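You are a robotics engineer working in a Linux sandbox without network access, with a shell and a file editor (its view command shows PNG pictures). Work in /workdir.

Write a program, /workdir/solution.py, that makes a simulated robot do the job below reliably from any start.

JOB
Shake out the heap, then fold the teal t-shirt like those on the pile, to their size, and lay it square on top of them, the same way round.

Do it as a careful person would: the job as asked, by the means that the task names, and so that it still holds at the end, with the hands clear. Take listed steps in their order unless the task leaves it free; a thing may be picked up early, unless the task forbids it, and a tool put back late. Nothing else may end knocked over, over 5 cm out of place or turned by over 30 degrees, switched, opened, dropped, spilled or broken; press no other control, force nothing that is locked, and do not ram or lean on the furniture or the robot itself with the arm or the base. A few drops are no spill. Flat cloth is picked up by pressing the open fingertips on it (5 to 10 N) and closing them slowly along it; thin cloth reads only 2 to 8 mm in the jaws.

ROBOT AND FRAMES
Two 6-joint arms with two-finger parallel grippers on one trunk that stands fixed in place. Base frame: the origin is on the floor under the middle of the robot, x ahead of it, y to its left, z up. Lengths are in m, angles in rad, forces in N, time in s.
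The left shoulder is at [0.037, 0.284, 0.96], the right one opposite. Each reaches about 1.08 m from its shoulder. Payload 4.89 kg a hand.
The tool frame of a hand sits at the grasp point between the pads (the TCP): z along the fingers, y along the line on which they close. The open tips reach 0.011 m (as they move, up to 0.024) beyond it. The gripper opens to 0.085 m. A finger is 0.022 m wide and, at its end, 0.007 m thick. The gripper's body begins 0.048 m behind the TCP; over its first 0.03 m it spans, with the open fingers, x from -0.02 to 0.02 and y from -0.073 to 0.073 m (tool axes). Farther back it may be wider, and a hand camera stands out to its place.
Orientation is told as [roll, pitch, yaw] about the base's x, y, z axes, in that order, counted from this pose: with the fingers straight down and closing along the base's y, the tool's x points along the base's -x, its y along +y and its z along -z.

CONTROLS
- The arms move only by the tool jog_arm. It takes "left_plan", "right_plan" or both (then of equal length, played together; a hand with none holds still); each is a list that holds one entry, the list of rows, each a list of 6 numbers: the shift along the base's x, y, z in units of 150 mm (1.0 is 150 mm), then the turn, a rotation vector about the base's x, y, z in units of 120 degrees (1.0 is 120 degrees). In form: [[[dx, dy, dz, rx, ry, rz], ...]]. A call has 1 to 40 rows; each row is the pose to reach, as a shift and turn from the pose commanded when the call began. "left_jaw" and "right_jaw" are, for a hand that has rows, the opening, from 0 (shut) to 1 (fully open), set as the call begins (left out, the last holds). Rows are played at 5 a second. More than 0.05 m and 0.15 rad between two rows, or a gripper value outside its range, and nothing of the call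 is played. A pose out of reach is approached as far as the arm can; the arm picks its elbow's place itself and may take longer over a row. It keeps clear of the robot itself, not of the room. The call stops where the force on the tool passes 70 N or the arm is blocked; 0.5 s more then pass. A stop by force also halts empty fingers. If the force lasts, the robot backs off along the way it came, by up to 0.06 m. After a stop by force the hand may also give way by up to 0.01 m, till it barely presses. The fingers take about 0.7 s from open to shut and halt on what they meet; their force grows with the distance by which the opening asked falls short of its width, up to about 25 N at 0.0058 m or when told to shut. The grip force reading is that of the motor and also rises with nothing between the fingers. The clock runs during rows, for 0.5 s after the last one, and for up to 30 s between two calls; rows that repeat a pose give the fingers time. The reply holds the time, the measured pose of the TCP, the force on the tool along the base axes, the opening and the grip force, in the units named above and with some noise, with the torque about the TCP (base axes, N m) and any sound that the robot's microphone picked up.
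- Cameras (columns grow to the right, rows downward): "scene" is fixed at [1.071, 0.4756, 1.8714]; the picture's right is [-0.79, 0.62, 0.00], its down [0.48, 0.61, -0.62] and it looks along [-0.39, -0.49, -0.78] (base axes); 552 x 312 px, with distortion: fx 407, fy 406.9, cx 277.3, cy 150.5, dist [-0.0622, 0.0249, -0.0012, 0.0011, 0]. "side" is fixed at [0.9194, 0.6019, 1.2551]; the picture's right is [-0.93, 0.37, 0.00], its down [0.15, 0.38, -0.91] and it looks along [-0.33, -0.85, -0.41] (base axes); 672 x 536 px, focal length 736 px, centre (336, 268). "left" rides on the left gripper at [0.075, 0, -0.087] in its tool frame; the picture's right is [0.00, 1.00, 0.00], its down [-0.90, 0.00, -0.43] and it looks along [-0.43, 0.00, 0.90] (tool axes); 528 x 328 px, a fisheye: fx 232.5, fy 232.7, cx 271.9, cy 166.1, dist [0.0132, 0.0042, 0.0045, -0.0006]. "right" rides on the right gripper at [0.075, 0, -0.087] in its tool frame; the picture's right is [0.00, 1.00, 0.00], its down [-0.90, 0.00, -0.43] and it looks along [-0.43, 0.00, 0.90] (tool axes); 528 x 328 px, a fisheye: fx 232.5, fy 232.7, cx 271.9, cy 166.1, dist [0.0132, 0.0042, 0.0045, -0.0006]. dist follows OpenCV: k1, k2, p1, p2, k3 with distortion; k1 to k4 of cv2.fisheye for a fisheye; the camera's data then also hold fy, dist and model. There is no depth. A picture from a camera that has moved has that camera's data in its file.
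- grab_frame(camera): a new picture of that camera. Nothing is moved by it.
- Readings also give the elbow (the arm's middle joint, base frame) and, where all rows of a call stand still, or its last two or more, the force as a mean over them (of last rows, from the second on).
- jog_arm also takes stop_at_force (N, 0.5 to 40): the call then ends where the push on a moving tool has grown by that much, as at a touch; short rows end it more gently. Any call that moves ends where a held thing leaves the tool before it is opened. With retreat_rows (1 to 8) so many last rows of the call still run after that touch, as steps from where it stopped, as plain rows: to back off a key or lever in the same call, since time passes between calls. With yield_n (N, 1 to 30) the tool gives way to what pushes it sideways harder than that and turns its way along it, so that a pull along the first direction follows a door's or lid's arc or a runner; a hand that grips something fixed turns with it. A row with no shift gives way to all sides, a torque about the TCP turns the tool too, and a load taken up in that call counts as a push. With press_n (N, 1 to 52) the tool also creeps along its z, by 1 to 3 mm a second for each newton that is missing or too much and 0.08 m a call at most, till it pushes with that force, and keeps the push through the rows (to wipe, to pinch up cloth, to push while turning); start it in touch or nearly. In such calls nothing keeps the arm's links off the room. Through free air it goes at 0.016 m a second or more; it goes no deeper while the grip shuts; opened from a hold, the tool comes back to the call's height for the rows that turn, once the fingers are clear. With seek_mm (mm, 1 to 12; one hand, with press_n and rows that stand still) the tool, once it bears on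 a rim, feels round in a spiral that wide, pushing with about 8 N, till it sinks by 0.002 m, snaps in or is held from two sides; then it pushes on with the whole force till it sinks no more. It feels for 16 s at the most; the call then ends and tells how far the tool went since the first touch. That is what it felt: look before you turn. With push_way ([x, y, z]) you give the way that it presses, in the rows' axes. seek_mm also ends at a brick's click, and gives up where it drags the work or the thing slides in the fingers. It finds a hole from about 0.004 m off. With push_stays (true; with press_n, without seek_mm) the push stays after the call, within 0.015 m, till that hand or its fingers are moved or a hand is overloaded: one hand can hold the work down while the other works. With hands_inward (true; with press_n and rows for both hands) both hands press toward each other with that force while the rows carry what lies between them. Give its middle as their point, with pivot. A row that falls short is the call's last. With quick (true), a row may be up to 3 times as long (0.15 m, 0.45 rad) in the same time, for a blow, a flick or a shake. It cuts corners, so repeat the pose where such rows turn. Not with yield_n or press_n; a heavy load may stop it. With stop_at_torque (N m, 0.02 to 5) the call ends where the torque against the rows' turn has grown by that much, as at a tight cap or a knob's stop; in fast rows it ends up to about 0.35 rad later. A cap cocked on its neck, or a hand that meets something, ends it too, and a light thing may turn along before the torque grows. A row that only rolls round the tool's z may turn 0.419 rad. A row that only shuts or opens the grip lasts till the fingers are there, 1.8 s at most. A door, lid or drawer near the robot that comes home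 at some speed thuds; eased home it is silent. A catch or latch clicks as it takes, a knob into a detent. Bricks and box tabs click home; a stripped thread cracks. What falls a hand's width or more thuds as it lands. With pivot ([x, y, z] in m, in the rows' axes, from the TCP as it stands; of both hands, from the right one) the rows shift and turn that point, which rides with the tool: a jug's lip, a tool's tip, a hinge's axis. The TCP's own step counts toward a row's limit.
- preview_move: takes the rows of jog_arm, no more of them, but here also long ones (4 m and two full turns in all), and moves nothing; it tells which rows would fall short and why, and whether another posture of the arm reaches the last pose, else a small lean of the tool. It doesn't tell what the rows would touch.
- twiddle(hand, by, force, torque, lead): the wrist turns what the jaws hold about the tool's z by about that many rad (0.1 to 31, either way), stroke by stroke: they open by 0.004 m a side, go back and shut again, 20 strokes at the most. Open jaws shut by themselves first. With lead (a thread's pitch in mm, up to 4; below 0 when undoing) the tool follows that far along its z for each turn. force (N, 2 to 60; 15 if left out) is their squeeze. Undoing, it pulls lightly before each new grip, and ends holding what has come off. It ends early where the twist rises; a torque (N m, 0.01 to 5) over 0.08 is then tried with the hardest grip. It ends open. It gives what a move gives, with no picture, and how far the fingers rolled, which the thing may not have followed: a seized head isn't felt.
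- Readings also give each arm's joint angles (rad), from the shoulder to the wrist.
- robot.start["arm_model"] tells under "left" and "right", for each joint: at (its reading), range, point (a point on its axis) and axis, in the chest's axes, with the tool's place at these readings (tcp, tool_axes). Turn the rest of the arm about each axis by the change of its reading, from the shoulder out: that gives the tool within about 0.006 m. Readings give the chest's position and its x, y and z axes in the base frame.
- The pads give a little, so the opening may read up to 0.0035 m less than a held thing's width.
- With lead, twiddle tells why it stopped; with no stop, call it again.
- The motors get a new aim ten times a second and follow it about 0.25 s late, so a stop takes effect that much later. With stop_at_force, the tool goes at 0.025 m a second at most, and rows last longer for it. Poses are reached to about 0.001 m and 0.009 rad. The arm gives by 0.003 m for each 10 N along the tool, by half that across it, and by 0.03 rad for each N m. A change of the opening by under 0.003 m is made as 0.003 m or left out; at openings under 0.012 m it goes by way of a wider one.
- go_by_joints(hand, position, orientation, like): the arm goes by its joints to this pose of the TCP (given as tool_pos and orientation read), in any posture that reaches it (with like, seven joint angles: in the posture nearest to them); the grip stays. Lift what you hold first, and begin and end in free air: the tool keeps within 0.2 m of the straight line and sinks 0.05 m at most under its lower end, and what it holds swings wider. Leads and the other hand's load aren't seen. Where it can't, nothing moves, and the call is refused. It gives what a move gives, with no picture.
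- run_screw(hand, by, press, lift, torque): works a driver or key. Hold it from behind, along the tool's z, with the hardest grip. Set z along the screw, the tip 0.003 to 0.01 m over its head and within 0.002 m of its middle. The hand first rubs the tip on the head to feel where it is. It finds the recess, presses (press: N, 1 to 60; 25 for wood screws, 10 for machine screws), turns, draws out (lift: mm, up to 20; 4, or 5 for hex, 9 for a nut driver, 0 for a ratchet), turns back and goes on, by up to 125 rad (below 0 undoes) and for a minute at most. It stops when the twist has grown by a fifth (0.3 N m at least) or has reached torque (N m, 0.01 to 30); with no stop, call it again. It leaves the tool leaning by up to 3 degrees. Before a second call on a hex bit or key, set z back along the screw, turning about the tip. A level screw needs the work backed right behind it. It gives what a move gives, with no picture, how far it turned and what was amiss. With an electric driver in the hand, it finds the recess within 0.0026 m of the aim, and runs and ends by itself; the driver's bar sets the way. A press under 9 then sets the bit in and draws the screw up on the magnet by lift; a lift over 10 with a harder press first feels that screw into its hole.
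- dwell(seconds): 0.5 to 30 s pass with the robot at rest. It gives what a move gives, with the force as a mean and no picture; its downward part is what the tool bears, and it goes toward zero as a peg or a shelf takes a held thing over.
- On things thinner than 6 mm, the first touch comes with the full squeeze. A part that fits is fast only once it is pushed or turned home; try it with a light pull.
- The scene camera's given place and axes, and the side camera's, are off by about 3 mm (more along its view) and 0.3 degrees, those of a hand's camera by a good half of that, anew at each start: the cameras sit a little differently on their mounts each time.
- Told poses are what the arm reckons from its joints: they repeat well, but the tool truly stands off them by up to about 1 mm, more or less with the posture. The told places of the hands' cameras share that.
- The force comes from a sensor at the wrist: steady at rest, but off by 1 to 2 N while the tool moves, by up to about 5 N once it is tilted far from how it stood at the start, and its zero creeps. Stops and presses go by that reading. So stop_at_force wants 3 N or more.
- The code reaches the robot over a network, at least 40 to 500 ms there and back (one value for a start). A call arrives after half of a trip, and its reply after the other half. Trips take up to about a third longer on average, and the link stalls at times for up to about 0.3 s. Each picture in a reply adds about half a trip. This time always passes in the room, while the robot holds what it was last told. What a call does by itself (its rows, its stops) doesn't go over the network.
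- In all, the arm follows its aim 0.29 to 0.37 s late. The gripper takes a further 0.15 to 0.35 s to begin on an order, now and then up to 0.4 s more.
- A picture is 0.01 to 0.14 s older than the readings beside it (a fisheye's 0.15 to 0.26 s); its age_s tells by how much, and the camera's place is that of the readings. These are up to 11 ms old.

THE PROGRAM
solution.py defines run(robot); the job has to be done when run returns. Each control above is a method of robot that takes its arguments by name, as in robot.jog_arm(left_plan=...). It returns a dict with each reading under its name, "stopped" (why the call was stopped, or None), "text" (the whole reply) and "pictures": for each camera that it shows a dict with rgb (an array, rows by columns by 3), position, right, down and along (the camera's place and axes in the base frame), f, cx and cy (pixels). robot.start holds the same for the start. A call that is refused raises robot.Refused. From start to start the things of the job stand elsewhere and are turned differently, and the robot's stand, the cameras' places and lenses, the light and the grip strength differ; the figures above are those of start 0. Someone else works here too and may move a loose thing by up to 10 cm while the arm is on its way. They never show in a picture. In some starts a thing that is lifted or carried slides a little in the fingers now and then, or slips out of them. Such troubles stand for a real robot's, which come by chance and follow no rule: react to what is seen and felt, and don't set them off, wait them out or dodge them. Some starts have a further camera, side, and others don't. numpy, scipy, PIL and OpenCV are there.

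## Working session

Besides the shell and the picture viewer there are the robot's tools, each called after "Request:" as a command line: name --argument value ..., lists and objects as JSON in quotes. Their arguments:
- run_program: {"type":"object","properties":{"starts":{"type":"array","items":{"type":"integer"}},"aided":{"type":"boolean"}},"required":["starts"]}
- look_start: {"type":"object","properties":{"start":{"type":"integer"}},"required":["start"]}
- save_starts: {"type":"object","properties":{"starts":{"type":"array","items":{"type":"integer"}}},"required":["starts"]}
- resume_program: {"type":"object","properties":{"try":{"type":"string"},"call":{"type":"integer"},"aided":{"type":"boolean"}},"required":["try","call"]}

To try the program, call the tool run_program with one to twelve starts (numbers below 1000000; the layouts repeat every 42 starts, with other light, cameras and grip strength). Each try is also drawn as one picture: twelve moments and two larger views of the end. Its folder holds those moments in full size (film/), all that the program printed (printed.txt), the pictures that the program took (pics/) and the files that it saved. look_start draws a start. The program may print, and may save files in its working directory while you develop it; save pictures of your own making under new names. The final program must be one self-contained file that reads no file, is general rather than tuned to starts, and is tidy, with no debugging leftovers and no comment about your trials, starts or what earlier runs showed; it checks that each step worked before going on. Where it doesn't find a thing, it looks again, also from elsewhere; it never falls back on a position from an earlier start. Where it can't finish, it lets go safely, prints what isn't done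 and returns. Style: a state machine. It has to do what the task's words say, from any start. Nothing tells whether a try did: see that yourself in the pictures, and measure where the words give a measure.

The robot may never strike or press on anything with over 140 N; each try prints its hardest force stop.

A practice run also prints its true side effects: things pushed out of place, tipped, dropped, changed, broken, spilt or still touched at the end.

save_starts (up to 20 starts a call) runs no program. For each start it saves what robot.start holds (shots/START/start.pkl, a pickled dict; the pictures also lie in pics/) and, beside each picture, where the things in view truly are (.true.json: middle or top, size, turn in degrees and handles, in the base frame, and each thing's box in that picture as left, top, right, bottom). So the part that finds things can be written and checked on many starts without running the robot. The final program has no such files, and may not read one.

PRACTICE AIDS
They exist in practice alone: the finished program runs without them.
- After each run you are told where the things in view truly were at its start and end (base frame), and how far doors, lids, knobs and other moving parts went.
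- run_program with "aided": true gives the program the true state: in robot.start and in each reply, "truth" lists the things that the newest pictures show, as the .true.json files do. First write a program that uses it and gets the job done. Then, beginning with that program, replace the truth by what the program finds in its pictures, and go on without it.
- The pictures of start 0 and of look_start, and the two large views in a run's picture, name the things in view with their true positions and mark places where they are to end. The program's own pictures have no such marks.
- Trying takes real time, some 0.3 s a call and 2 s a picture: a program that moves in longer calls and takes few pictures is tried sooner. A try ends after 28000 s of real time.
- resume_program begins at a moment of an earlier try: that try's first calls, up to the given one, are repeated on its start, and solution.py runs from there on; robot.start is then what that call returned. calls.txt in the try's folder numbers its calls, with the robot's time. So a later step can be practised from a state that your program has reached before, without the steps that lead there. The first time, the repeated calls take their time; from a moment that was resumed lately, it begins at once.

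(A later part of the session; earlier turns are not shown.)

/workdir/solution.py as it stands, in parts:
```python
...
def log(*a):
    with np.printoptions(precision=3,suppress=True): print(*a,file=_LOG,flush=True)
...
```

```bash
cd /workdir; cat > dev/dry4.py <<'E'
import sys,os,re; sys.path.insert(0,'/workdir/dev'); from mock import *
import cv2
os.makedirs('/tmp/dry',exist_ok=True); os.chdir('/tmp/dry')
src=open('/workdir/solution.py').read()
ns={}; exec(src,ns); L=lambda f:pickle.load(open(glob.glob('/workdir/runs/'+f+'*')[0],'rb'))
def mask(f): return ns['Outline']([ns['View'](L(f),0.745)]).mask
M={'heap':mask('007_start1/snap_001'),'diag':mask('007_start3/snap_007'),'fold1':mask('007_start3/snap_012'),'fold2':mask('007_start3/snap_014')}
G=ns['GRID']; M['half']=M['fold2']&(G[...,1]<0.15)
def poly(P):
    m=np.zeros(G.shape[:2],'u1'); cv2.fillPoly(m,[np.int32([[(y+.66)/.002,(x-.5)/.002] for x,y in P])],1); return m>0
cam0=L('007_start1/snap_001')
u,v=np.meshgrid(np.arange(528.),np.arange(328.)); a=(u-cam0['cx'])/cam0['f']; b=(v-cam0['cy'])/cam0['fy']; r=np.hypot(a,b)+1e-9; t=r.copy()
for _ in range(5): t=r/np.polyval([*cam0['dist'][::-1],1],t*t)
RAY=np.dstack([a/r*np.sin(t),b/r*np.sin(t),np.cos(t)])
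class M2(Mock):
    def jog_arm(s,**a):
        r=super().jog_arm(**a)
        for h in ('left','right'):
            s.cur[h+'_contact_force']=[0,0,0]
            if 'press_n' in a and h+'_plan' in a:
                p=s.cur[h+'_tool_pos']; R=Rot.from_euler('xyz',s.cur[h+'_orientation']).as_matrix()@ns['DOWN']
                p[2]=(0.782 if np.linalg.norm(np.array(p[:2])-s.pile[:2])<0.12 else 0.741)-0.024*R[2,2]; s.cur[h+'_contact_force']=[0,0,5]
        return dict(s.cur)
    def grab_frame(s,camera):
        if camera=='side': return dict(pictures={camera:{}})
        fr=sys._getframe(1); names=[]
        while fr:
            names.append(fr.f_code.co_name)
            if fr.f_code.co_name=='run' and 'state' in fr.f_locals: job=fr.f_locals['self']
            fr=fr.f_back
        if 'inspect' in names: key=['heap','diag','fold1'][min(2,s.ins//2)]; s.ins+=1
        else: key='fold2' if 'fold_near_side' in names else 'half' if {'fold_in_half','place'}&set(names) else 'line' if 'string_out' in names else 'end' if 'verify' in names else 'heap'
        R=Rot.from_euler('xyz',s.cur[camera+'_orientation']).as_matrix()@ns['DOWN']; pos=np.array(s.cur[camera+'_tool_pos'])+R@[0.075,0,-0.087]
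        ax=R@np.array([[0,1,0],[-0.902,0,-0.431],[-0.431,0,0.902]]).T; d=RAY@ax.T
        def hit(z): return pos[:2]+d[...,:2]*((z-pos[2])/np.minimum(d[...,2],-1e-3))[...,None]
        im=np.full((328,528,3),200,'u1'); P=hit(0.743); im[P[...,0]<0.6]=(150,60,20)
        m=poly([(.74,job.middle-.02),(.68,job.middle+.2),(.74,job.middle+.46),(.8,job.middle+.2)]) if key=='line' else M.get(key)
        if m is not None:
            y=P[...,1] if key in('heap','line') else 0.12+s.flip*(P[...,1]-job.middle)
            im[cv2.remap(m.astype('u1'),((y+.66)/.002).astype('f4'),((P[...,0]-.5)/.002).astype('f4'),0)>0]=(50,140,140)
        dd=ns['way'](math.radians(s.pile[2])); Q=hit(0.777)-s.pile[:2]; al,of=Q@dd,Q@ns['across'](dd); box=(abs(al)<0.108)&(abs(of)<0.09)
        im[box]=(50,140,140) if key=='end' else (200,100,30); im[box&(abs(np.hypot(al-0.105,of)-0.05)<0.003)]//=2
        return dict(pictures={camera:dict(cam0,rgb=im,position=pos,right=ax[:,0],down=ax[:,1],along=ax[:,2])})
cases=[(0,1,(.825,-.406,20)),(1,-1,(.825,-.406,20)),(2,-1,(.98,-.30,23)),(7,1,(.98,-.34,-9)),(4,-1,(.742,-.305,35)),(9,1,(.82,-.297,-29))]
for start,flip,pile in [cases[int(k)] for k in sys.argv[1:]] or cases:
    ns={}; exec(src,ns); m=M2(ns,start,None); m.flip=flip; m.pile=np.array(pile,float); m.ins=0
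    print('=====',start,flip,pile,flush=True); ns['run'](m); sys.stdout.flush()
    os.system('grep -E "^(STATE|SETBACK)" log.txt | cut -c1-40 | sed "s/STATE //;s/\\.[0-9]*$//" | tr "\\n" ";"; grep -A12 Traceback log.txt; echo')
E
time python3 dev/dry4.py 2>&1 | cut -c1-260; grep -v "^  " /tmp/dry/log.txt | cut -c1-250
```

```text
===== 0 1 (0.825, -0.406, 20)
call 1 t=0 spare 0.031 wall -0.515 gap 0.150 twist 0.39 [0.7  0.26 1.23] [ 0.7  -0.02  1.23]
call 7 t=14 spare 0.104 wall -0.523 gap 0.453 twist 0.16 [0.7  0.21 0.84] [ 0.82 -0.41  0.86]
call 8 t=17 spare 0.150 wall -0.523 gap 0.493 twist 0.16 [0.7  0.21 0.84] [ 0.82 -0.41  0.86]
call 9 t=21 spare 0.143 wall -0.523 gap 0.493 twist 0.16 [0.7  0.21 0.84] [ 0.82 -0.41  0.89]
call 10 t=22 spare 0.082 wall -0.523 gap 0.150 twist 0.22 [0.7  0.14 1.23] [ 0.7  -0.15  1.23]
call 15 t=35 spare -0.059 wall -0.456 gap 0.152 twist 0.49 [ 0.72 -0.09  1.28] [ 0.62 -0.33  1.15]
call 94 t=230 spare -0.059 wall -0.456 gap 0.152 twist 0.49 [ 0.72 -0.09  1.28] [ 0.62 -0.33  1.15]
call 181 t=444 spare -0.059 wall -0.456 gap 0.152 twist 0.49 [ 0.72 -0.09  1.28] [ 0.62 -0.33  1.15]
call 268 t=658 spare -0.059 wall -0.456 gap 0.152 twist 0.49 [ 0.72 -0.09  1.28] [ 0.62 -0.33  1.15]
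call 355 t=871 spare -0.059 wall -0.456 gap 0.152 twist 0.49 [ 0.72 -0.09  1.28] [ 0.62 -0.33  1.15]
call 442 t=1085 spare -0.059 wall -0.456 gap 0.152 twist 0.49 [ 0.72 -0.09  1.28] [ 0.62 -0.33  1.15]
survey 0;inspect 22;string_out 25;spread 42;inspect 61;hang_by_side 64;inspect 85;hang_by_side 90;inspect 109;hang_by_side 112;inspect 130;hang_by_side 134;inspect 152;hang_by_side 155;inspect 174;hang_by_side 177;inspect 196;hang_by_side 199;inspect 218;strin
  File "<string>", line 909, in run
  File "<string>", line 885, in run
GiveUp: time ran out

done 17.642083644866943

===== 1 -1 (0.825, -0.406, 20)
call 7 t=14 spare 0.104 wall -0.523 gap 0.453 twist 0.16 [0.7  0.21 0.84] [ 0.82 -0.41  0.86]
call 8 t=17 spare 0.149 wall -0.523 gap 0.493 twist 0.16 [0.7  0.21 0.84] [ 0.82 -0.41  0.86]
call 9 t=21 spare 0.143 wall -0.523 gap 0.493 twist 0.16 [0.7  0.21 0.84] [ 0.82 -0.41  0.89]
call 10 t=22 spare 0.082 wall -0.523 gap 0.150 twist 0.22 [0.7  0.14 1.23] [ 0.7  -0.15  1.23]
call 15 t=36 spare -0.059 wall -0.456 gap 0.152 twist 0.49 [ 0.72 -0.09  1.28] [ 0.62 -0.33  1.15]
call 100 t=242 spare -0.059 wall -0.456 gap 0.152 twist 0.49 [ 0.72 -0.09  1.28] [ 0.62 -0.33  1.15]
call 195 t=470 spare -0.059 wall -0.456 gap 0.152 twist 0.49 [ 0.72 -0.09  1.28] [ 0.62 -0.33  1.15]
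call 290 t=698 spare -0.059 wall -0.456 gap 0.152 twist 0.49 [ 0.72 -0.09  1.28] [ 0.62 -0.33  1.15]
call 385 t=925 spare -0.059 wall -0.456 gap 0.152 twist 0.49 [ 0.72 -0.09  1.28] [ 0.62 -0.33  1.15]
survey 0;inspect 22;string_out 25;spread 43;inspect 63;hang_by_side 66;inspect 88;hang_by_side 92;inspect 112;hang_by_side 115;inspect 135;hang_by_side 138;inspect 158;hang_by_side 162;inspect 182;hang_by_side 185;inspect 205;hang_by_side 208;inspect 228;strin
  File "<string>", line 909, in run
  File "<string>", line 885, in run
GiveUp: time ran out

done 15.94307827949524

===== 2 -1 (0.98, -0.3, 23)
call 15 t=35 spare -0.062 wall -0.420 gap 0.191 twist 0.38 [0.72 0.   1.28] [ 0.62 -0.28  1.15]
call 94 t=231 spare -0.062 wall -0.420 gap 0.191 twist 0.38 [0.72 0.   1.28] [ 0.62 -0.28  1.15]
call 181 t=445 spare -0.062 wall -0.420 gap 0.191 twist 0.38 [0.72 0.   1.28] [ 0.62 -0.28  1.15]
call 268 t=659 spare -0.062 wall -0.420 gap 0.191 twist 0.38 [0.72 0.   1.28] [ 0.62 -0.28  1.15]
call 355 t=873 spare -0.062 wall -0.420 gap 0.191 twist 0.38 [0.72 0.   1.28] [ 0.62 -0.28  1.15]
call 442 t=1087 spare -0.062 wall -0.420 gap 0.191 twist 0.38 [0.72 0.   1.28] [ 0.62 -0.28  1.15]
survey 0;inspect 22;string_out 25;spread 43;inspect 61;hang_by_side 65;inspect 86;hang_by_side 91;inspect 109;hang_by_side 112;inspect 131;hang_by_side 134;inspect 153;hang_by_side 156;inspect 175;hang_by_side 178;inspect 196;hang_by_side 200;inspect 218;strin
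  File "<string>", line 909, in run
  File "<string>", line 885, in run
GiveUp: time ran out

done 17.45720386505127

===== 7 1 (0.98, -0.34, -9)
call 15 t=36 spare -0.057 wall -0.441 gap 0.167 twist 0.45 [ 0.72 -0.06  1.28] [ 0.62 -0.31  1.15]
call 100 t=241 spare -0.057 wall -0.441 gap 0.167 twist 0.45 [ 0.72 -0.06  1.28] [ 0.62 -0.31  1.15]
call 195 t=467 spare -0.057 wall -0.441 gap 0.167 twist 0.45 [ 0.72 -0.06  1.28] [ 0.62 -0.31  1.15]
call 290 t=692 spare -0.057 wall -0.441 gap 0.167 twist 0.45 [ 0.72 -0.06  1.28] [ 0.62 -0.31  1.15]
call 385 t=918 spare -0.057 wall -0.441 gap 0.167 twist 0.45 [ 0.72 -0.06  1.28] [ 0.62 -0.31  1.15]
survey 0;inspect 21;string_out 25;spread 43;inspect 63;hang_by_side 66;inspect 88;hang_by_side 92;inspect 112;hang_by_side 115;inspect 135;hang_by_side 138;inspect 158;hang_by_side 162;inspect 182;hang_by_side 185;inspect 205;hang_by_side 208;inspect 228;strin
  File "<string>", line 909, in run
  File "<string>", line 885, in run
GiveUp: time ran out

done 16.01412034034729

===== 4 -1 (0.742, -0.305, 35)
call 15 t=35 spare -0.060 wall -0.419 gap 0.192 twist 0.38 [0.72 0.   1.28] [ 0.62 -0.28  1.15]
call 94 t=231 spare -0.060 wall -0.419 gap 0.192 twist 0.38 [0.72 0.   1.28] [ 0.62 -0.28  1.15]
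call 181 t=445 spare -0.060 wall -0.419 gap 0.192 twist 0.38 [0.72 0.   1.28] [ 0.62 -0.28  1.15]
call 268 t=659 spare -0.060 wall -0.419 gap 0.192 twist 0.38 [0.72 0.   1.28] [ 0.62 -0.28  1.15]
call 355 t=873 spare -0.060 wall -0.419 gap 0.192 twist 0.38 [0.72 0.   1.28] [ 0.62 -0.28  1.15]
call 442 t=1087 spare -0.060 wall -0.419 gap 0.192 twist 0.38 [0.72 0.   1.28] [ 0.62 -0.28  1.15]
survey 0;inspect 22;string_out 25;spread 42;inspect 61;hang_by_side 64;inspect 86;hang_by_side 90;inspect 109;hang_by_side 112;inspect 131;hang_by_side 134;inspect 152;hang_by_side 156;inspect 174;hang_by_side 177;inspect 196;hang_by_side 199;inspect 218;strin
  File "<string>", line 909, in run
  File "<string>", line 885, in run
GiveUp: time ran out

done 15.893265724182129

===== 9 1 (0.82, -0.297, -29)
call 14 t=34 spare -0.059 wall -0.419 gap 0.194 twist 0.37 [0.72 0.01 1.28] [ 0.62 -0.28  1.15]
call 99 t=239 spare -0.059 wall -0.419 gap 0.194 twist 0.37 [0.72 0.01 1.28] [ 0.62 -0.28  1.15]
call 194 t=465 spare -0.059 wall -0.419 gap 0.194 twist 0.37 [0.72 0.01 1.28] [ 0.62 -0.28  1.15]
call 289 t=691 spare -0.059 wall -0.419 gap 0.194 twist 0.37 [0.72 0.01 1.28] [ 0.62 -0.28  1.15]
call 384 t=917 spare -0.059 wall -0.419 gap 0.194 twist 0.37 [0.72 0.01 1.28] [ 0.62 -0.28  1.15]
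survey 0;inspect 20;string_out 23;spread 42;inspect 61;hang_by_side 65;inspect 86;hang_by_side 90;inspect 110;hang_by_side 114;inspect 134;hang_by_side 137;inspect 157;hang_by_side 160;inspect 180;hang_by_side 183;inspect 203;hang_by_side 206;inspect 226;strin
  File "<string>", line 909, in run
  File "<string>", line 885, in run
GiveUp: time ran out

done 16.394339084625244

{'mode': 'S', 'w': 0.04, 'shake': 'x', 'ls': 0.035, 'lh': 0.018, 'tol': 0.024, 'swing': 0.0, 'half': 'across', 'deep': 0.015, 'pw': 0.075, 'gather': 0.025, 'pitch': 0.9, 'side': True}
STATE survey 0.0
survey 0.742 0.783 [ 0.82  -0.297] -27.999999999999996 0.22196855663752874 0.18634857523340143 0.10500000000000043
STATE inspect 20.400000000000002
inspect 0.29 None 0.0 0.6000000000000001
STATE string_out 23.6
line [0.74  0.087] [ 0.055 -0.999] 0.47806365570825055
STATE spread 42.199999999999996
hung 0.46687906812426944 0.5268790681242694
STATE inspect 61.4
inspect 0.66 ({'neck': np.float64(0.84), 'shoulder': np.float64(0.9), 'cuff': np.float64(0.85), 'underarm': np.float64(0.43)}, np.float64(0.64)) 0.0 0.6000000000000001
ready? {'len': np.float64(0.327), 'neck': np.float64(0.157), 'armpit': np.float64(0.174), 'hem': np.float64(-0.019), 'size': np.float64(0.456), 'side': np.float64(0.114)}
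STATE hang_by_side 65.2
hung 0.31596675526638285 0.3310589071449369
crease 0.9500000000000001 {'right': np.float64(0.11882571238329928), 'left': np.float64(0.050825712383299304)}
STATE inspect 86.80000000000003
inspect 0.72 ({'neck': np.float64(0.76), 'shoulder': np.float64(0.81), 'cuff': np.float64(0.85), 'underarm': np.float64(0.78)}, np.float64(0.95)) 0.0 0.6000000000000001
ready? {'len': np.float64(0.351), 'neck': np.float64(0.087), 'armpit': np.float64(0.249), 'hem': np.float64(0.209), 'size': np.float64(0.424), 'side': np.float64(0.892)}
STATE hang_by_side 90.80000000000003
hung 0.3234579576234914 0.33673148427196403
crease 0.9500000000000001 {'right': np.float64(0.10277571238329927), 'left': np.float64(0.050825712383299304)}
STATE inspect 110.80000000000004
inspect 0.72 ({'neck': np.float64(0.76), 'shoulder': np.float64(0.81), 'cuff': np.float64(0.85), 'underarm': np.float64(0.78)}, np.float64(0.95)) 0.0 0.6000000000000001
ready? {'len': np.float64(0.351), 'neck': np.float64(0.087), 'armpit': np.float64(0.249), 'hem': np.float64(0.209), 'size': np.float64(0.424), 'side': np.float64(0.892)}
STATE hang_by_side 114.00000000000004
hung 0.3234579576234914 0.33673148427196403
crease 0.9500000000000001 {'right': np.float64(0.10277571238329927), 'left': np.float64(0.050825712383299304)}
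STATE inspect 134.00000000000006
inspect 0.72 ({'neck': np.float64(0.76), 'shoulder': np.float64(0.81), 'cuff': np.float64(0.85), 'underarm': np.float64(0.78)}, np.float64(0.95)) 0.0 0.6000000000000001
ready? {'len': np.float64(0.351), 'neck': np.float64(0.087), 'armpit': np.float64(0.249), 'hem': np.float64(0.209), 'size': np.float64(0.424), 'side': np.float64(0.892)}
STATE hang_by_side 137.20000000000005
hung 0.3234579576234914 0.33673148427196403
crease 0.9500000000000001 {'right': np.float64(0.10277571238329927), 'left': np.float64(0.050825712383299304)}
STATE inspect 157.20000000000007
inspect 0.72 ({'neck': np.float64(0.76), 'shoulder': np.float64(0.81), 'cuff': np.float64(0.85), 'underarm': np.float64(0.78)}, np.float64(0.95)) 0.0 0.6000000000000001
ready? {'len': np.float64(0.351), 'neck': np.float64(0.087), 'armpit': np.float64(0.249), 'hem': np.float64(0.209), 'size': np.float64(0.424), 'side': np.float64(0.892)}
STATE hang_by_side 160.40000000000006
hung 0.3234579576234914 0.33673148427196403
crease 0.9500000000000001 {'right': np.float64(0.10277571238329927), 'left': np.float64(0.050825712383299304)}
STATE inspect 180.4000000000001
inspect 0.72 ({'neck': np.float64(0.76), 'shoulder': np.float64(0.81), 'cuff': np.float64(0.85), 'underarm': np.float64(0.78)}, np.float64(0.95)) 0.0 0.6000000000000001
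ready? {'len': np.float64(0.351), 'neck': np.float64(0.087), 'armpit': np.float64(0.249), 'hem': np.float64(0.209), 'size': np.float64(0.424), 'side': np.float64(0.892)}
STATE hang_by_side 183.60000000000008
hung 0.3234579576234914 0.33673148427196403
crease 0.9500000000000001 {'right': np.float64(0.10277571238329927), 'left': np.float64(0.050825712383299304)}
STATE inspect 203.6000000000001
inspect 0.72 ({'neck': np.float64(0.76), 'shoulder': np.float64(0.81), 'cuff': np.float64(0.85), 'underarm': np.float64(0.78)}, np.float64(0.95)) 0.0 0.6000000000000001
ready? {'len': np.float64(0.351), 'neck': np.float64(0.087), 'armpit': np.float64(0.249), 'hem': np.float64(0.209), 'size': np.float64(0.424), 'side': np.float64(0.892)}
STATE hang_by_side 206.8000000000001
hung 0.3234579576234914 0.33673148427196403
crease 0.9500000000000001 {'right': np.float64(0.10277571238329927), 'left': np.float64(0.050825712383299304)}
STATE inspect 226.80000000000013
inspect 0.72 ({'neck': np.float64(0.76), 'shoulder': np.float64(0.81), 'cuff': np.float64(0.85), 'underarm': np.float64(0.78)}, np.float64(0.95)) 0.0 0.6000000000000001
ready? {'len': np.float64(0.351), 'neck': np.float64(0.087), 'armpit': np.float64(0.249), 'hem': np.float64(0.209), 'size': np.float64(0.424), 'side': np.float64(0.892)}
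STATE string_out 230.0000000000001
line [0.74  0.087] [ 0.055 -0.999] 0.47806365570825055
STATE spread 247.40000000000015
hung 0.46687906812426944 0.5268790681242694
STATE inspect 266.60000000000014
inspect 0.72 ({'neck': np.float64(0.76), 'shoulder': np.float64(0.81), 'cuff': np.float64(0.85), 'underarm': np.float64(0.78)}, np.float64(0.95)) 0.0 0.6000000000000001
ready? {'len': np.float64(0.351), 'neck': np.float64(0.087), 'armpit': np.float64(0.249), 'hem': np.float64(0.209), 'size': np.float64(0.424), 'side': np.float64(0.892)}
STATE hang_by_side 270.40000000000015
hung 0.3234579576234913 0.33673148427196403
crease 0.9500000000000001 {'right': np.float64(0.10277571238329927), 'left': np.float64(0.050825712383299304)}
STATE inspect 290.4000000000001
inspect 0.72 ({'neck': np.float64(0.76), 'shoulder': np.float64(0.81), 'cuff': np.float64(0.85), 'underarm': np.float64(0.78)}, np.float64(0.95)) 0.0 0.6000000000000001
ready? {'len': np.float64(0.351), 'neck': np.float64(0.087), 'armpit': np.float64(0.249), 'hem': np.float64(0.209), 'size': np.float64(0.424), 'side': np.float64(0.892)}
STATE hang_by_side 293.6000000000001
hung 0.3234579576234914 0.33673148427196403
crease 0.9500000000000001 {'right': np.float64(0.10277571238329927), 'left': np.float64(0.050825712383299304)}
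STATE inspect 313.6
inspect 0.72 ({'neck': np.float64(0.76), 'shoulder': np.float64(0.81), 'cuff': np.float64(0.85), 'underarm': np.float64(0.78)}, np.float64(0.95)) 0.0 0.6000000000000001
ready? {'len': np.float64(0.351), 'neck': np.float64(0.087), 'armpit': np.float64(0.249), 'hem': np.float64(0.209), 'size': np.float64(0.424), 'side': np.float64(0.892)}
STATE hang_by_side 316.8
hung 0.3234579576234914 0.33673148427196403
crease 0.9500000000000001 {'right': np.float64(0.10277571238329927), 'left': np.float64(0.050825712383299304)}
STATE inspect 336.79999999999995
inspect 0.72 ({'neck': np.float64(0.76), 'shoulder': np.float64(0.81), 'cuff': np.float64(0.85), 'underarm': np.float64(0.78)}, np.float64(0.95)) 0.0 0.6000000000000001
ready? {'len': np.float64(0.351), 'neck': np.float64(0.087), 'armpit': np.float64(0.249), 'hem': np.float64(0.209), 'size': np.float64(0.424), 'side': np.float64(0.892)}
STATE hang_by_side 339.99999999999994
hung 0.3234579576234914 0.33673148427196403
crease 0.9500000000000001 {'right': np.float64(0.10277571238329927), 'left': np.float64(0.050825712383299304)}
STATE inspect 359.9999999999999
inspect 0.72 ({'neck': np.float64(0.76), 'shoulder': np.float64(0.81), 'cuff': np.float64(0.85), 'underarm': np.float64(0.78)}, np.float64(0.95)) 0.0 0.6000000000000001
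ready? {'len': np.float64(0.351), 'neck': np.float64(0.087), 'armpit': np.float64(0.249), 'hem': np.float64(0.209), 'size': np.float64(0.424), 'side': np.float64(0.892)}
STATE hang_by_side 363.1999999999999
hung 0.3234579576234914 0.33673148427196403
crease 0.9500000000000001 {'right': np.float64(0.10277571238329927), 'left': np.float64(0.050825712383299304)}
STATE inspect 383.1999999999998
inspect 0.72 ({'neck': np.float64(0.76), 'shoulder': np.float64(0.81), 'cuff': np.float64(0.85), 'underarm': np.float64(0.78)}, np.float64(0.95)) 0.0 0.6000000000000001
ready? {'len': np.float64(0.351), 'neck': np.float64(0.087), 'armpit': np.float64(0.249), 'hem': np.float64(0.209), 'size': np.float64(0.424), 'side': np.float64(0.892)}
STATE hang_by_side 386.3999999999998
hung 0.3234579576234914 0.33673148427196403
crease 0.9500000000000001 {'right': np.float64(0.10277571238329927), 'left': np.float64(0.050825712383299304)}
STATE inspect 406.39999999999975
< truncated lines 187-194 >
...p.float64(0.087), 'armpit': np.float64(0.249), 'hem': np.float64(0.209), 'size': np.float64(0.424), 'side': np.float64(0.892)}
STATE hang_by_side 432.79999999999967
hung 0.3234579576234914 0.33673148427196403
crease 0.9500000000000001 {'right': np.float64(0.10277571238329927), 'left': np.float64(0.050825712383299304)}
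STATE inspect 452.7999999999996
inspect 0.72 ({'neck': np.float64(0.76), 'shoulder': np.float64(0.81), 'cuff': np.float64(0.85), 'underarm': np.float64(0.78)}, np.float64(0.95)) 0.0 0.6000000000000001
ready? {'len': np.float64(0.351), 'neck': np.float64(0.087), 'armpit': np.float64(0.249), 'hem': np.float64(0.209), 'size': np.float64(0.424), 'side': np.float64(0.892)}
STATE string_out 455.9999999999996
line [0.74  0.087] [ 0.055 -0.999] 0.47806365570825055
STATE spread 473.3999999999996
hung 0.46687906812426944 0.5268790681242694
STATE inspect 492.59999999999957
inspect 0.72 ({'neck': np.float64(0.76), 'shoulder': np.float64(0.81), 'cuff': np.float64(0.85), 'underarm': np.float64(0.78)}, np.float64(0.95)) 0.0 0.6000000000000001
ready? {'len': np.float64(0.351), 'neck': np.float64(0.087), 'armpit': np.float64(0.249), 'hem': np.float64(0.209), 'size': np.float64(0.424), 'side': np.float64(0.892)}
STATE hang_by_side 496.3999999999996
hung 0.3234579576234913 0.33673148427196403
crease 0.9500000000000001 {'right': np.float64(0.10277571238329927), 'left': np.float64(0.050825712383299304)}
STATE inspect 516.3999999999995
inspect 0.72 ({'neck': np.float64(0.76), 'shoulder': np.float64(0.81), 'cuff': np.float64(0.85), 'underarm': np.float64(0.78)}, np.float64(0.95)) 0.0 0.6000000000000001
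ready? {'len': np.float64(0.351), 'neck': np.float64(0.087), 'armpit': np.float64(0.249), 'hem': np.float64(0.209), 'size': np.float64(0.424), 'side': np.float64(0.892)}
STATE hang_by_side 519.5999999999996
hung 0.3234579576234914 0.33673148427196403
crease 0.9500000000000001 {'right': np.float64(0.10277571238329927), 'left': np.float64(0.050825712383299304)}
STATE inspect 539.5999999999995
inspect 0.72 ({'neck': np.float64(0.76), 'shoulder': np.float64(0.81), 'cuff': np.float64(0.85), 'underarm': np.float64(0.78)}, np.float64(0.95)) 0.0 0.6000000000000001
ready? {'len': np.float64(0.351), 'neck': np.float64(0.087), 'armpit': np.float64(0.249), 'hem': np.float64(0.209), 'size': np.float64(0.424), 'side': np.float64(0.892)}
STATE hang_by_side 542.7999999999995
hung 0.3234579576234914 0.33673148427196403
crease 0.9500000000000001 {'right': np.float64(0.10277571238329927), 'left': np.float64(0.050825712383299304)}
STATE inspect 562.7999999999994
inspect 0.72 ({'neck': np.float64(0.76), 'shoulder': np.float64(0.81), 'cuff': np.float64(0.85), 'underarm': np.float64(0.78)}, np.float64(0.95)) 0.0 0.6000000000000001
ready? {'len': np.float64(0.351), 'neck': np.float64(0.087), 'armpit': np.float64(0.249), 'hem': np.float64(0.209), 'size': np.float64(0.424), 'side': np.float64(0.892)}
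STATE hang_by_side 565.9999999999994
hung 0.3234579576234914 0.33673148427196403
crease 0.9500000000000001 {'right': np.float64(0.10277571238329927), 'left': np.float64(0.050825712383299304)}
STATE inspect 585.9999999999993
inspect 0.72 ({'neck': np.float64(0.76), 'shoulder': np.float64(0.81), 'cuff': np.float64(0.85), 'underarm': np.float64(0.78)}, np.float64(0.95)) 0.0 0.6000000000000001
ready? {'len': np.float64(0.351), 'neck': np.float64(0.087), 'armpit': np.float64(0.249), 'hem': np.float64(0.209), 'size': np.float64(0.424), 'side': np.float64(0.892)}
STATE hang_by_side 589.1999999999994
hung 0.3234579576234914 0.33673148427196403
crease 0.9500000000000001 {'right': np.float64(0.10277571238329927), 'left': np.float64(0.050825712383299304)}
STATE inspect 609.1999999999992
inspect 0.72 ({'neck': np.float64(0.76), 'shoulder': np.float64(0.81), 'cuff': np.float64(0.85), 'underarm': np.float64(0.78)}, np.float64(0.95)) 0.0 0.6000000000000001
ready? {'len': np.float64(0.351), 'neck': np.float64(0.087), 'armpit': np.float64(0.249), 'hem': np.float64(0.209), 'size': np.float64(0.424), 'side': np.float64(0.892)}
STATE hang_by_side 612.3999999999993
hung 0.3234579576234914 0.33673148427196403
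crease 0.9500000000000001 {'right': np.float64(0.10277571238329927), 'left': np.float64(0.050825712383299304)}
STATE inspect 632.3999999999992
inspect 0.72 ({'neck': np.float64(0.76), 'shoulder': np.float64(0.81), 'cuff': np.float64(0.85), 'underarm': np.float64(0.78)}, np.float64(0.95)) 0.0 0.6000000000000001
ready? {'len': np.float64(0.351), 'neck': np.float64(0.087), 'armpit': np.float64(0.249), 'hem': np.float64(0.209), 'size': np.float64(0.424), 'side': np.float64(0.892)}
STATE hang_by_side 635.5999999999992
hung 0.3234579576234914 0.33673148427196403
crease 0.9500000000000001 {'right': np.float64(0.10277571238329927), 'left': np.float64(0.050825712383299304)}
STATE inspect 655.5999999999991
inspect 0.72 ({'neck': np.float64(0.76), 'shoulder': np.float64(0.81), 'cuff': np.float64(0.85), 'underarm': np.float64(0.78)}, np.float64(0.95)) 0.0 0.6000000000000001
ready? {'len': np.float64(0.351), 'neck': np.float64(0.087), 'armpit': np.float64(0.249), 'hem': np.float64(0.209), 'size': np.float64(0.424), 'side': np.float64(0.892)}
STATE hang_by_side 658.7999999999992
hung 0.3234579576234914 0.33673148427196403
crease 0.9500000000000001 {'right': np.float64(0.10277571238329927), 'left': np.float64(0.050825712383299304)}
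STATE inspect 678.799999999999
inspect 0.72 ({'neck': np.float64(0.76), 'shoulder': np.float64(0.81), 'cuff': np.float64(0.85), 'underarm': np.float64(0.78)}, np.float64(0.95)) 0.0 0.6000000000000001
ready? {'len': np.float64(0.351), 'neck': np.float64(0.087), 'armpit': np.float64(0.249), 'hem': np.float64(0.209), 'size': np.float64(0.424), 'side': np.float64(0.892)}
STATE string_out 681.9999999999991
line [0.74  0.087] [ 0.055 -0.999] 0.47806365570825055
STATE spread 699.399999999999
hung 0.46687906812426944 0.5268790681242694
STATE inspect 718.599999999999
inspect 0.72 ({'neck': np.float64(0.76), 'shoulder': np.float64(0.81), 'cuff': np.float64(0.85), 'underarm': np.float64(0.78)}, np.float64(0.95)) 0.0 0.6000000000000001
ready? {'len': np.float64(0.351), 'neck': np.float64(0.087), 'armpit': np.float64(0.249), 'hem': np.float64(0.209), 'size': np.float64(0.424), 'side': np.float64(0.892)}
STATE hang_by_side 722.399999999999
hung 0.3234579576234913 0.33673148427196403
crease 0.9500000000000001 {'right': np.float64(0.10277571238329927), 'left': np.float64(0.050825712383299304)}
STATE inspect 742.3999999999988
inspect 0.72 ({'neck': np.float64(0.76), 'shoulder': np.float64(0.81), 'cuff': np.float64(0.85), 'underarm': np.float64(0.78)}, np.float64(0.95)) 0.0 0.6000000000000001
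ready? {'len': np.float64(0.351), 'neck': np.float64(0.087), 'armpit': np.float64(0.249), 'hem': np.float64(0.209), 'size': np.float64(0.424), 'side': np.float64(0.892)}
STATE hang_by_side 745.5999999999989
hung 0.3234579576234914 0.33673148427196403
crease 0.9500000000000001 {'right': np.float64(0.10277571238329927), 'left': np.float64(0.050825712383299304)}
STATE inspect 765.5999999999988
inspect 0.72 ({'neck': np.float64(0.76), 'shoulder': np.float64(0.81), 'cuff': np.float64(0.85), 'underarm': np.float64(0.78)}, np.float64(0.95)) 0.0 0.6000000000000001
ready? {'len': np.float64(0.351), 'neck': np.float64(0.087), 'armpit': np.float64(0.249), 'hem': np.float64(0.209), 'size': np.float64(0.424), 'side': np.float64(0.892)}
STATE hang_by_side 768.7999999999988
hung 0.3234579576234914 0.33673148427196403
crease 0.9500000000000001 {'right': np.float64(0.10277571238329927), 'left': np.float64(0.050825712383299304)}
STATE inspect 788.7999999999987
inspect 0.72 ({'neck': np.float64(0.76), 'shoulder': np.float64(0.81), 'cuff': np.float64(0.85), 'underarm': np.float64(0.78)}, np.float64(0.95)) 0.0 0.6000000000000001
ready? {'len': np.float64(0.351), 'neck': np.float64(0.087), 'armpit': np.float64(0.249), 'hem': np.float64(0.209), 'size': np.float64(0.424), 'side': np.float64(0.892)}
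STATE hang_by_side 791.9999999999987
hung 0.3234579576234914 0.33673148427196403
crease 0.9500000000000001 {'right': np.float64(0.10277571238329927), 'left': np.float64(0.050825712383299304)}
STATE inspect 811.9999999999986
inspect 0.72 ({'neck': np.float64(0.76), 'shoulder': np.float64(0.81), 'cuff': np.float64(0.85), 'underarm': np.float64(0.78)}, np.float64(0.95)) 0.0 0.6000000000000001
ready? {'len': np.float64(0.351), 'neck': np.float64(0.087), 'armpit': np.float64(0.249), 'hem': np.float64(0.209), 'size': np.float64(0.424), 'side': np.float64(0.892)}
STATE hang_by_side 815.1999999999987
hung 0.3234579576234914 0.33673148427196403
crease 0.9500000000000001 {'right': np.float64(0.10277571238329927), 'left': np.float64(0.050825712383299304)}
STATE inspect 835.1999999999986
inspect 0.72 ({'neck': np.float64(0.76), 'shoulder': np.float64(0.81), 'cuff': np.float64(0.85), 'underarm': np.float64(0.78)}, np.float64(0.95)) 0.0 0.6000000000000001
ready? {'len': np.float64(0.351), 'neck': np.float64(0.087), 'armpit': np.float64(0.249), 'hem': np.float64(0.209), 'size': np.float64(0.424), 'side': np.float64(0.892)}
STATE hang_by_side 838.3999999999986
hung 0.3234579576234914 0.33673148427196403
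crease 0.9500000000000001 {'right': np.float64(0.10277571238329927), 'left': np.float64(0.050825712383299304)}
STATE inspect 858.3999999999985
inspect 0.72 ({'neck': np.float64(0.76), 'shoulder': np.float64(0.81), 'cuff': np.float64(0.85), 'underarm': np.float64(0.78)}, np.float64(0.95)) 0.0 0.6000000000000001
ready? {'len': np.float64(0.351), 'neck': np.float64(0.087), 'armpit': np.float64(0.249), 'hem': np.float64(0.209), 'size': np.float64(0.424), 'side': np.float64(0.892)}
STATE hang_by_side 861.5999999999985
hung 0.3234579576234914 0.33673148427196403
crease 0.9500000000000001 {'right': np.float64(0.10277571238329927), 'left': np.float64(0.050825712383299304)}
STATE inspect 881.5999999999984
inspect 0.72 ({'neck': np.float64(0.76), 'shoulder': np.float64(0.81), 'cuff': np.float64(0.85), 'underarm': np.float64(0.78)}, np.float64(0.95)) 0.0 0.6000000000000001
ready? {'len': np.float64(0.351), 'neck': np.float64(0.087), 'armpit': np.float64(0.249), 'hem': np.float64(0.209), 'size': np.float64(0.424), 'side': np.float64(0.892)}
STATE hang_by_side 884.7999999999985
hung 0.3234579576234914 0.33673148427196403
crease 0.9500000000000001 {'right': np.float64(0.10277571238329927), 'left': np.float64(0.050825712383299304)}
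STATE inspect 904.7999999999984
inspect 0.72 ({'neck': np.float64(0.76), 'shoulder': np.float64(0.81), 'cuff': np.float64(0.85), 'underarm': np.float64(0.78)}, np.float64(0.95)) 0.0 0.6000000000000001
ready? {'len': np.float64(0.351), 'neck': np.float64(0.087), 'armpit': np.float64(0.249), 'hem': np.float64(0.209), 'size': np.float64(0.424), 'side': np.float64(0.892)}
STATE string_out 907.9999999999984
line [0.74  0.087] [ 0.055 -0.999] 0.47806365570825055
STATE spread 925.3999999999983
hung 0.46687906812426944 0.5268790681242694
STATE inspect 944.5999999999983
inspect 0.72 ({'neck': np.float64(0.76), 'shoulder': np.float64(0.81), 'cuff': np.float64(0.85), 'underarm': np.float64(0.78)}, np.float64(0.95)) 0.0 0.6000000000000001
ready? {'len': np.float64(0.351), 'neck': np.float64(0.087), 'armpit': np.float64(0.249), 'hem': np.float64(0.209), 'size': np.float64(0.424), 'side': np.float64(0.892)}
STATE hang_by_side 948.3999999999983
hung 0.3234579576234913 0.33673148427196403
crease 0.9500000000000001 {'right': np.float64(0.10277571238329927), 'left': np.float64(0.050825712383299304)}
STATE inspect 968.3999999999982
inspect 0.72 ({'neck': np.float64(0.76), 'shoulder': np.float64(0.81), 'cuff': np.float64(0.85), 'underarm': np.float64(0.78)}, np.float64(0.95)) 0.0 0.6000000000000001
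ready? {'len': np.float64(0.351), 'neck': np.float64(0.087), 'armpit': np.float64(0.249), 'hem': np.float64(0.209), 'size': np.float64(0.424), 'side': np.float64(0.892)}
STATE hang_by_side 971.5999999999982
hung 0.3234579576234914 0.33673148427196403
crease 0.9500000000000001 {'right': np.float64(0.10277571238329927), 'left': np.float64(0.050825712383299304)}
STATE inspect 991.5999999999981
inspect 0.72 ({'neck': np.float64(0.76), 'shoulder': np.float64(0.81), 'cuff': np.float64(0.85), 'underarm': np.float64(0.78)}, np.float64(0.95)) 0.0 0.6000000000000001
ready? {'len': np.float64(0.351), 'neck': np.float64(0.087), 'armpit': np.float64(0.249), 'hem': np.float64(0.209), 'size': np.float64(0.424), 'side': np.float64(0.892)}
STATE hang_by_side 994.7999999999981
hung 0.3234579576234914 0.33673148427196403
crease 0.9500000000000001 {'right': np.float64(0.10277571238329927), 'left': np.float64(0.050825712383299304)}
STATE inspect 1014.799999999998
inspect 0.72 ({'neck': np.float64(0.76), 'shoulder': np.float64(0.81), 'cuff': np.float64(0.85), 'underarm': np.float64(0.78)}, np.float64(0.95)) 0.0 0.6000000000000001
ready? {'len': np.float64(0.351), 'neck': np.float64(0.087), 'armpit': np.float64(0.249), 'hem': np.float64(0.209), 'size': np.float64(0.424), 'side': np.float64(0.892)}
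STATE hang_by_side 1017.9999999999981
hung 0.3234579576234914 0.33673148427196403
crease 0.9500000000000001 {'right': np.float64(0.10277571238329927), 'left': np.float64(0.050825712383299304)}
STATE inspect 1037.9999999999982
inspect 0.72 ({'neck': np.float64(0.76), 'shoulder': np.float64(0.81), 'cuff': np.float64(0.85), 'underarm': np.float64(0.78)}, np.float64(0.95)) 0.0 0.6000000000000001
ready? {'len': np.float64(0.351), 'neck': np.float64(0.087), 'armpit': np.float64(0.249), 'hem': np.float64(0.209), 'size': np.float64(0.424), 'side': np.float64(0.892)}
STATE hang_by_side 1041.1999999999982
hung 0.3234579576234914 0.33673148427196403
crease 0.9500000000000001 {'right': np.float64(0.10277571238329927), 'left': np.float64(0.050825712383299304)}
STATE inspect 1061.1999999999985
inspect 0.72 ({'neck': np.float64(0.76), 'shoulder': np.float64(0.81), 'cuff': np.float64(0.85), 'underarm': np.float64(0.78)}, np.float64(0.95)) 0.0 0.6000000000000001
ready? {'len': np.float64(0.351), 'neck': np.float64(0.087), 'armpit': np.float64(0.249), 'hem': np.float64(0.209), 'size': np.float64(0.424), 'side': np.float64(0.892)}
STATE hang_by_side 1064.3999999999985
hung 0.3234579576234914 0.33673148427196403
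crease 0.9500000000000001 {'right': np.float64(0.10277571238329927), 'left': np.float64(0.050825712383299304)}
STATE inspect 1084.3999999999987
inspect 0.72 ({'neck': np.float64(0.76), 'shoulder': np.float64(0.81), 'cuff': np.float64(0.85), 'underarm': np.float64(0.78)}, np.float64(0.95)) 0.0 0.6000000000000001
ready? {'len': np.float64(0.351), 'neck': np.float64(0.087), 'armpit': np.float64(0.249), 'hem': np.float64(0.209), 'size': np.float64(0.424), 'side': np.float64(0.892)}
STATE hang_by_side 1087.5999999999988
hung 0.3234579576234914 0.33673148427196403
crease 0.9500000000000001 {'right': np.float64(0.10277571238329927), 'left': np.float64(0.050825712383299304)}
Traceback (most recent call last):
GiveUp: time ran out

done 16.394339084625244
real	1m40.376s
user	1m39.990s
sys	0m2.883s
```

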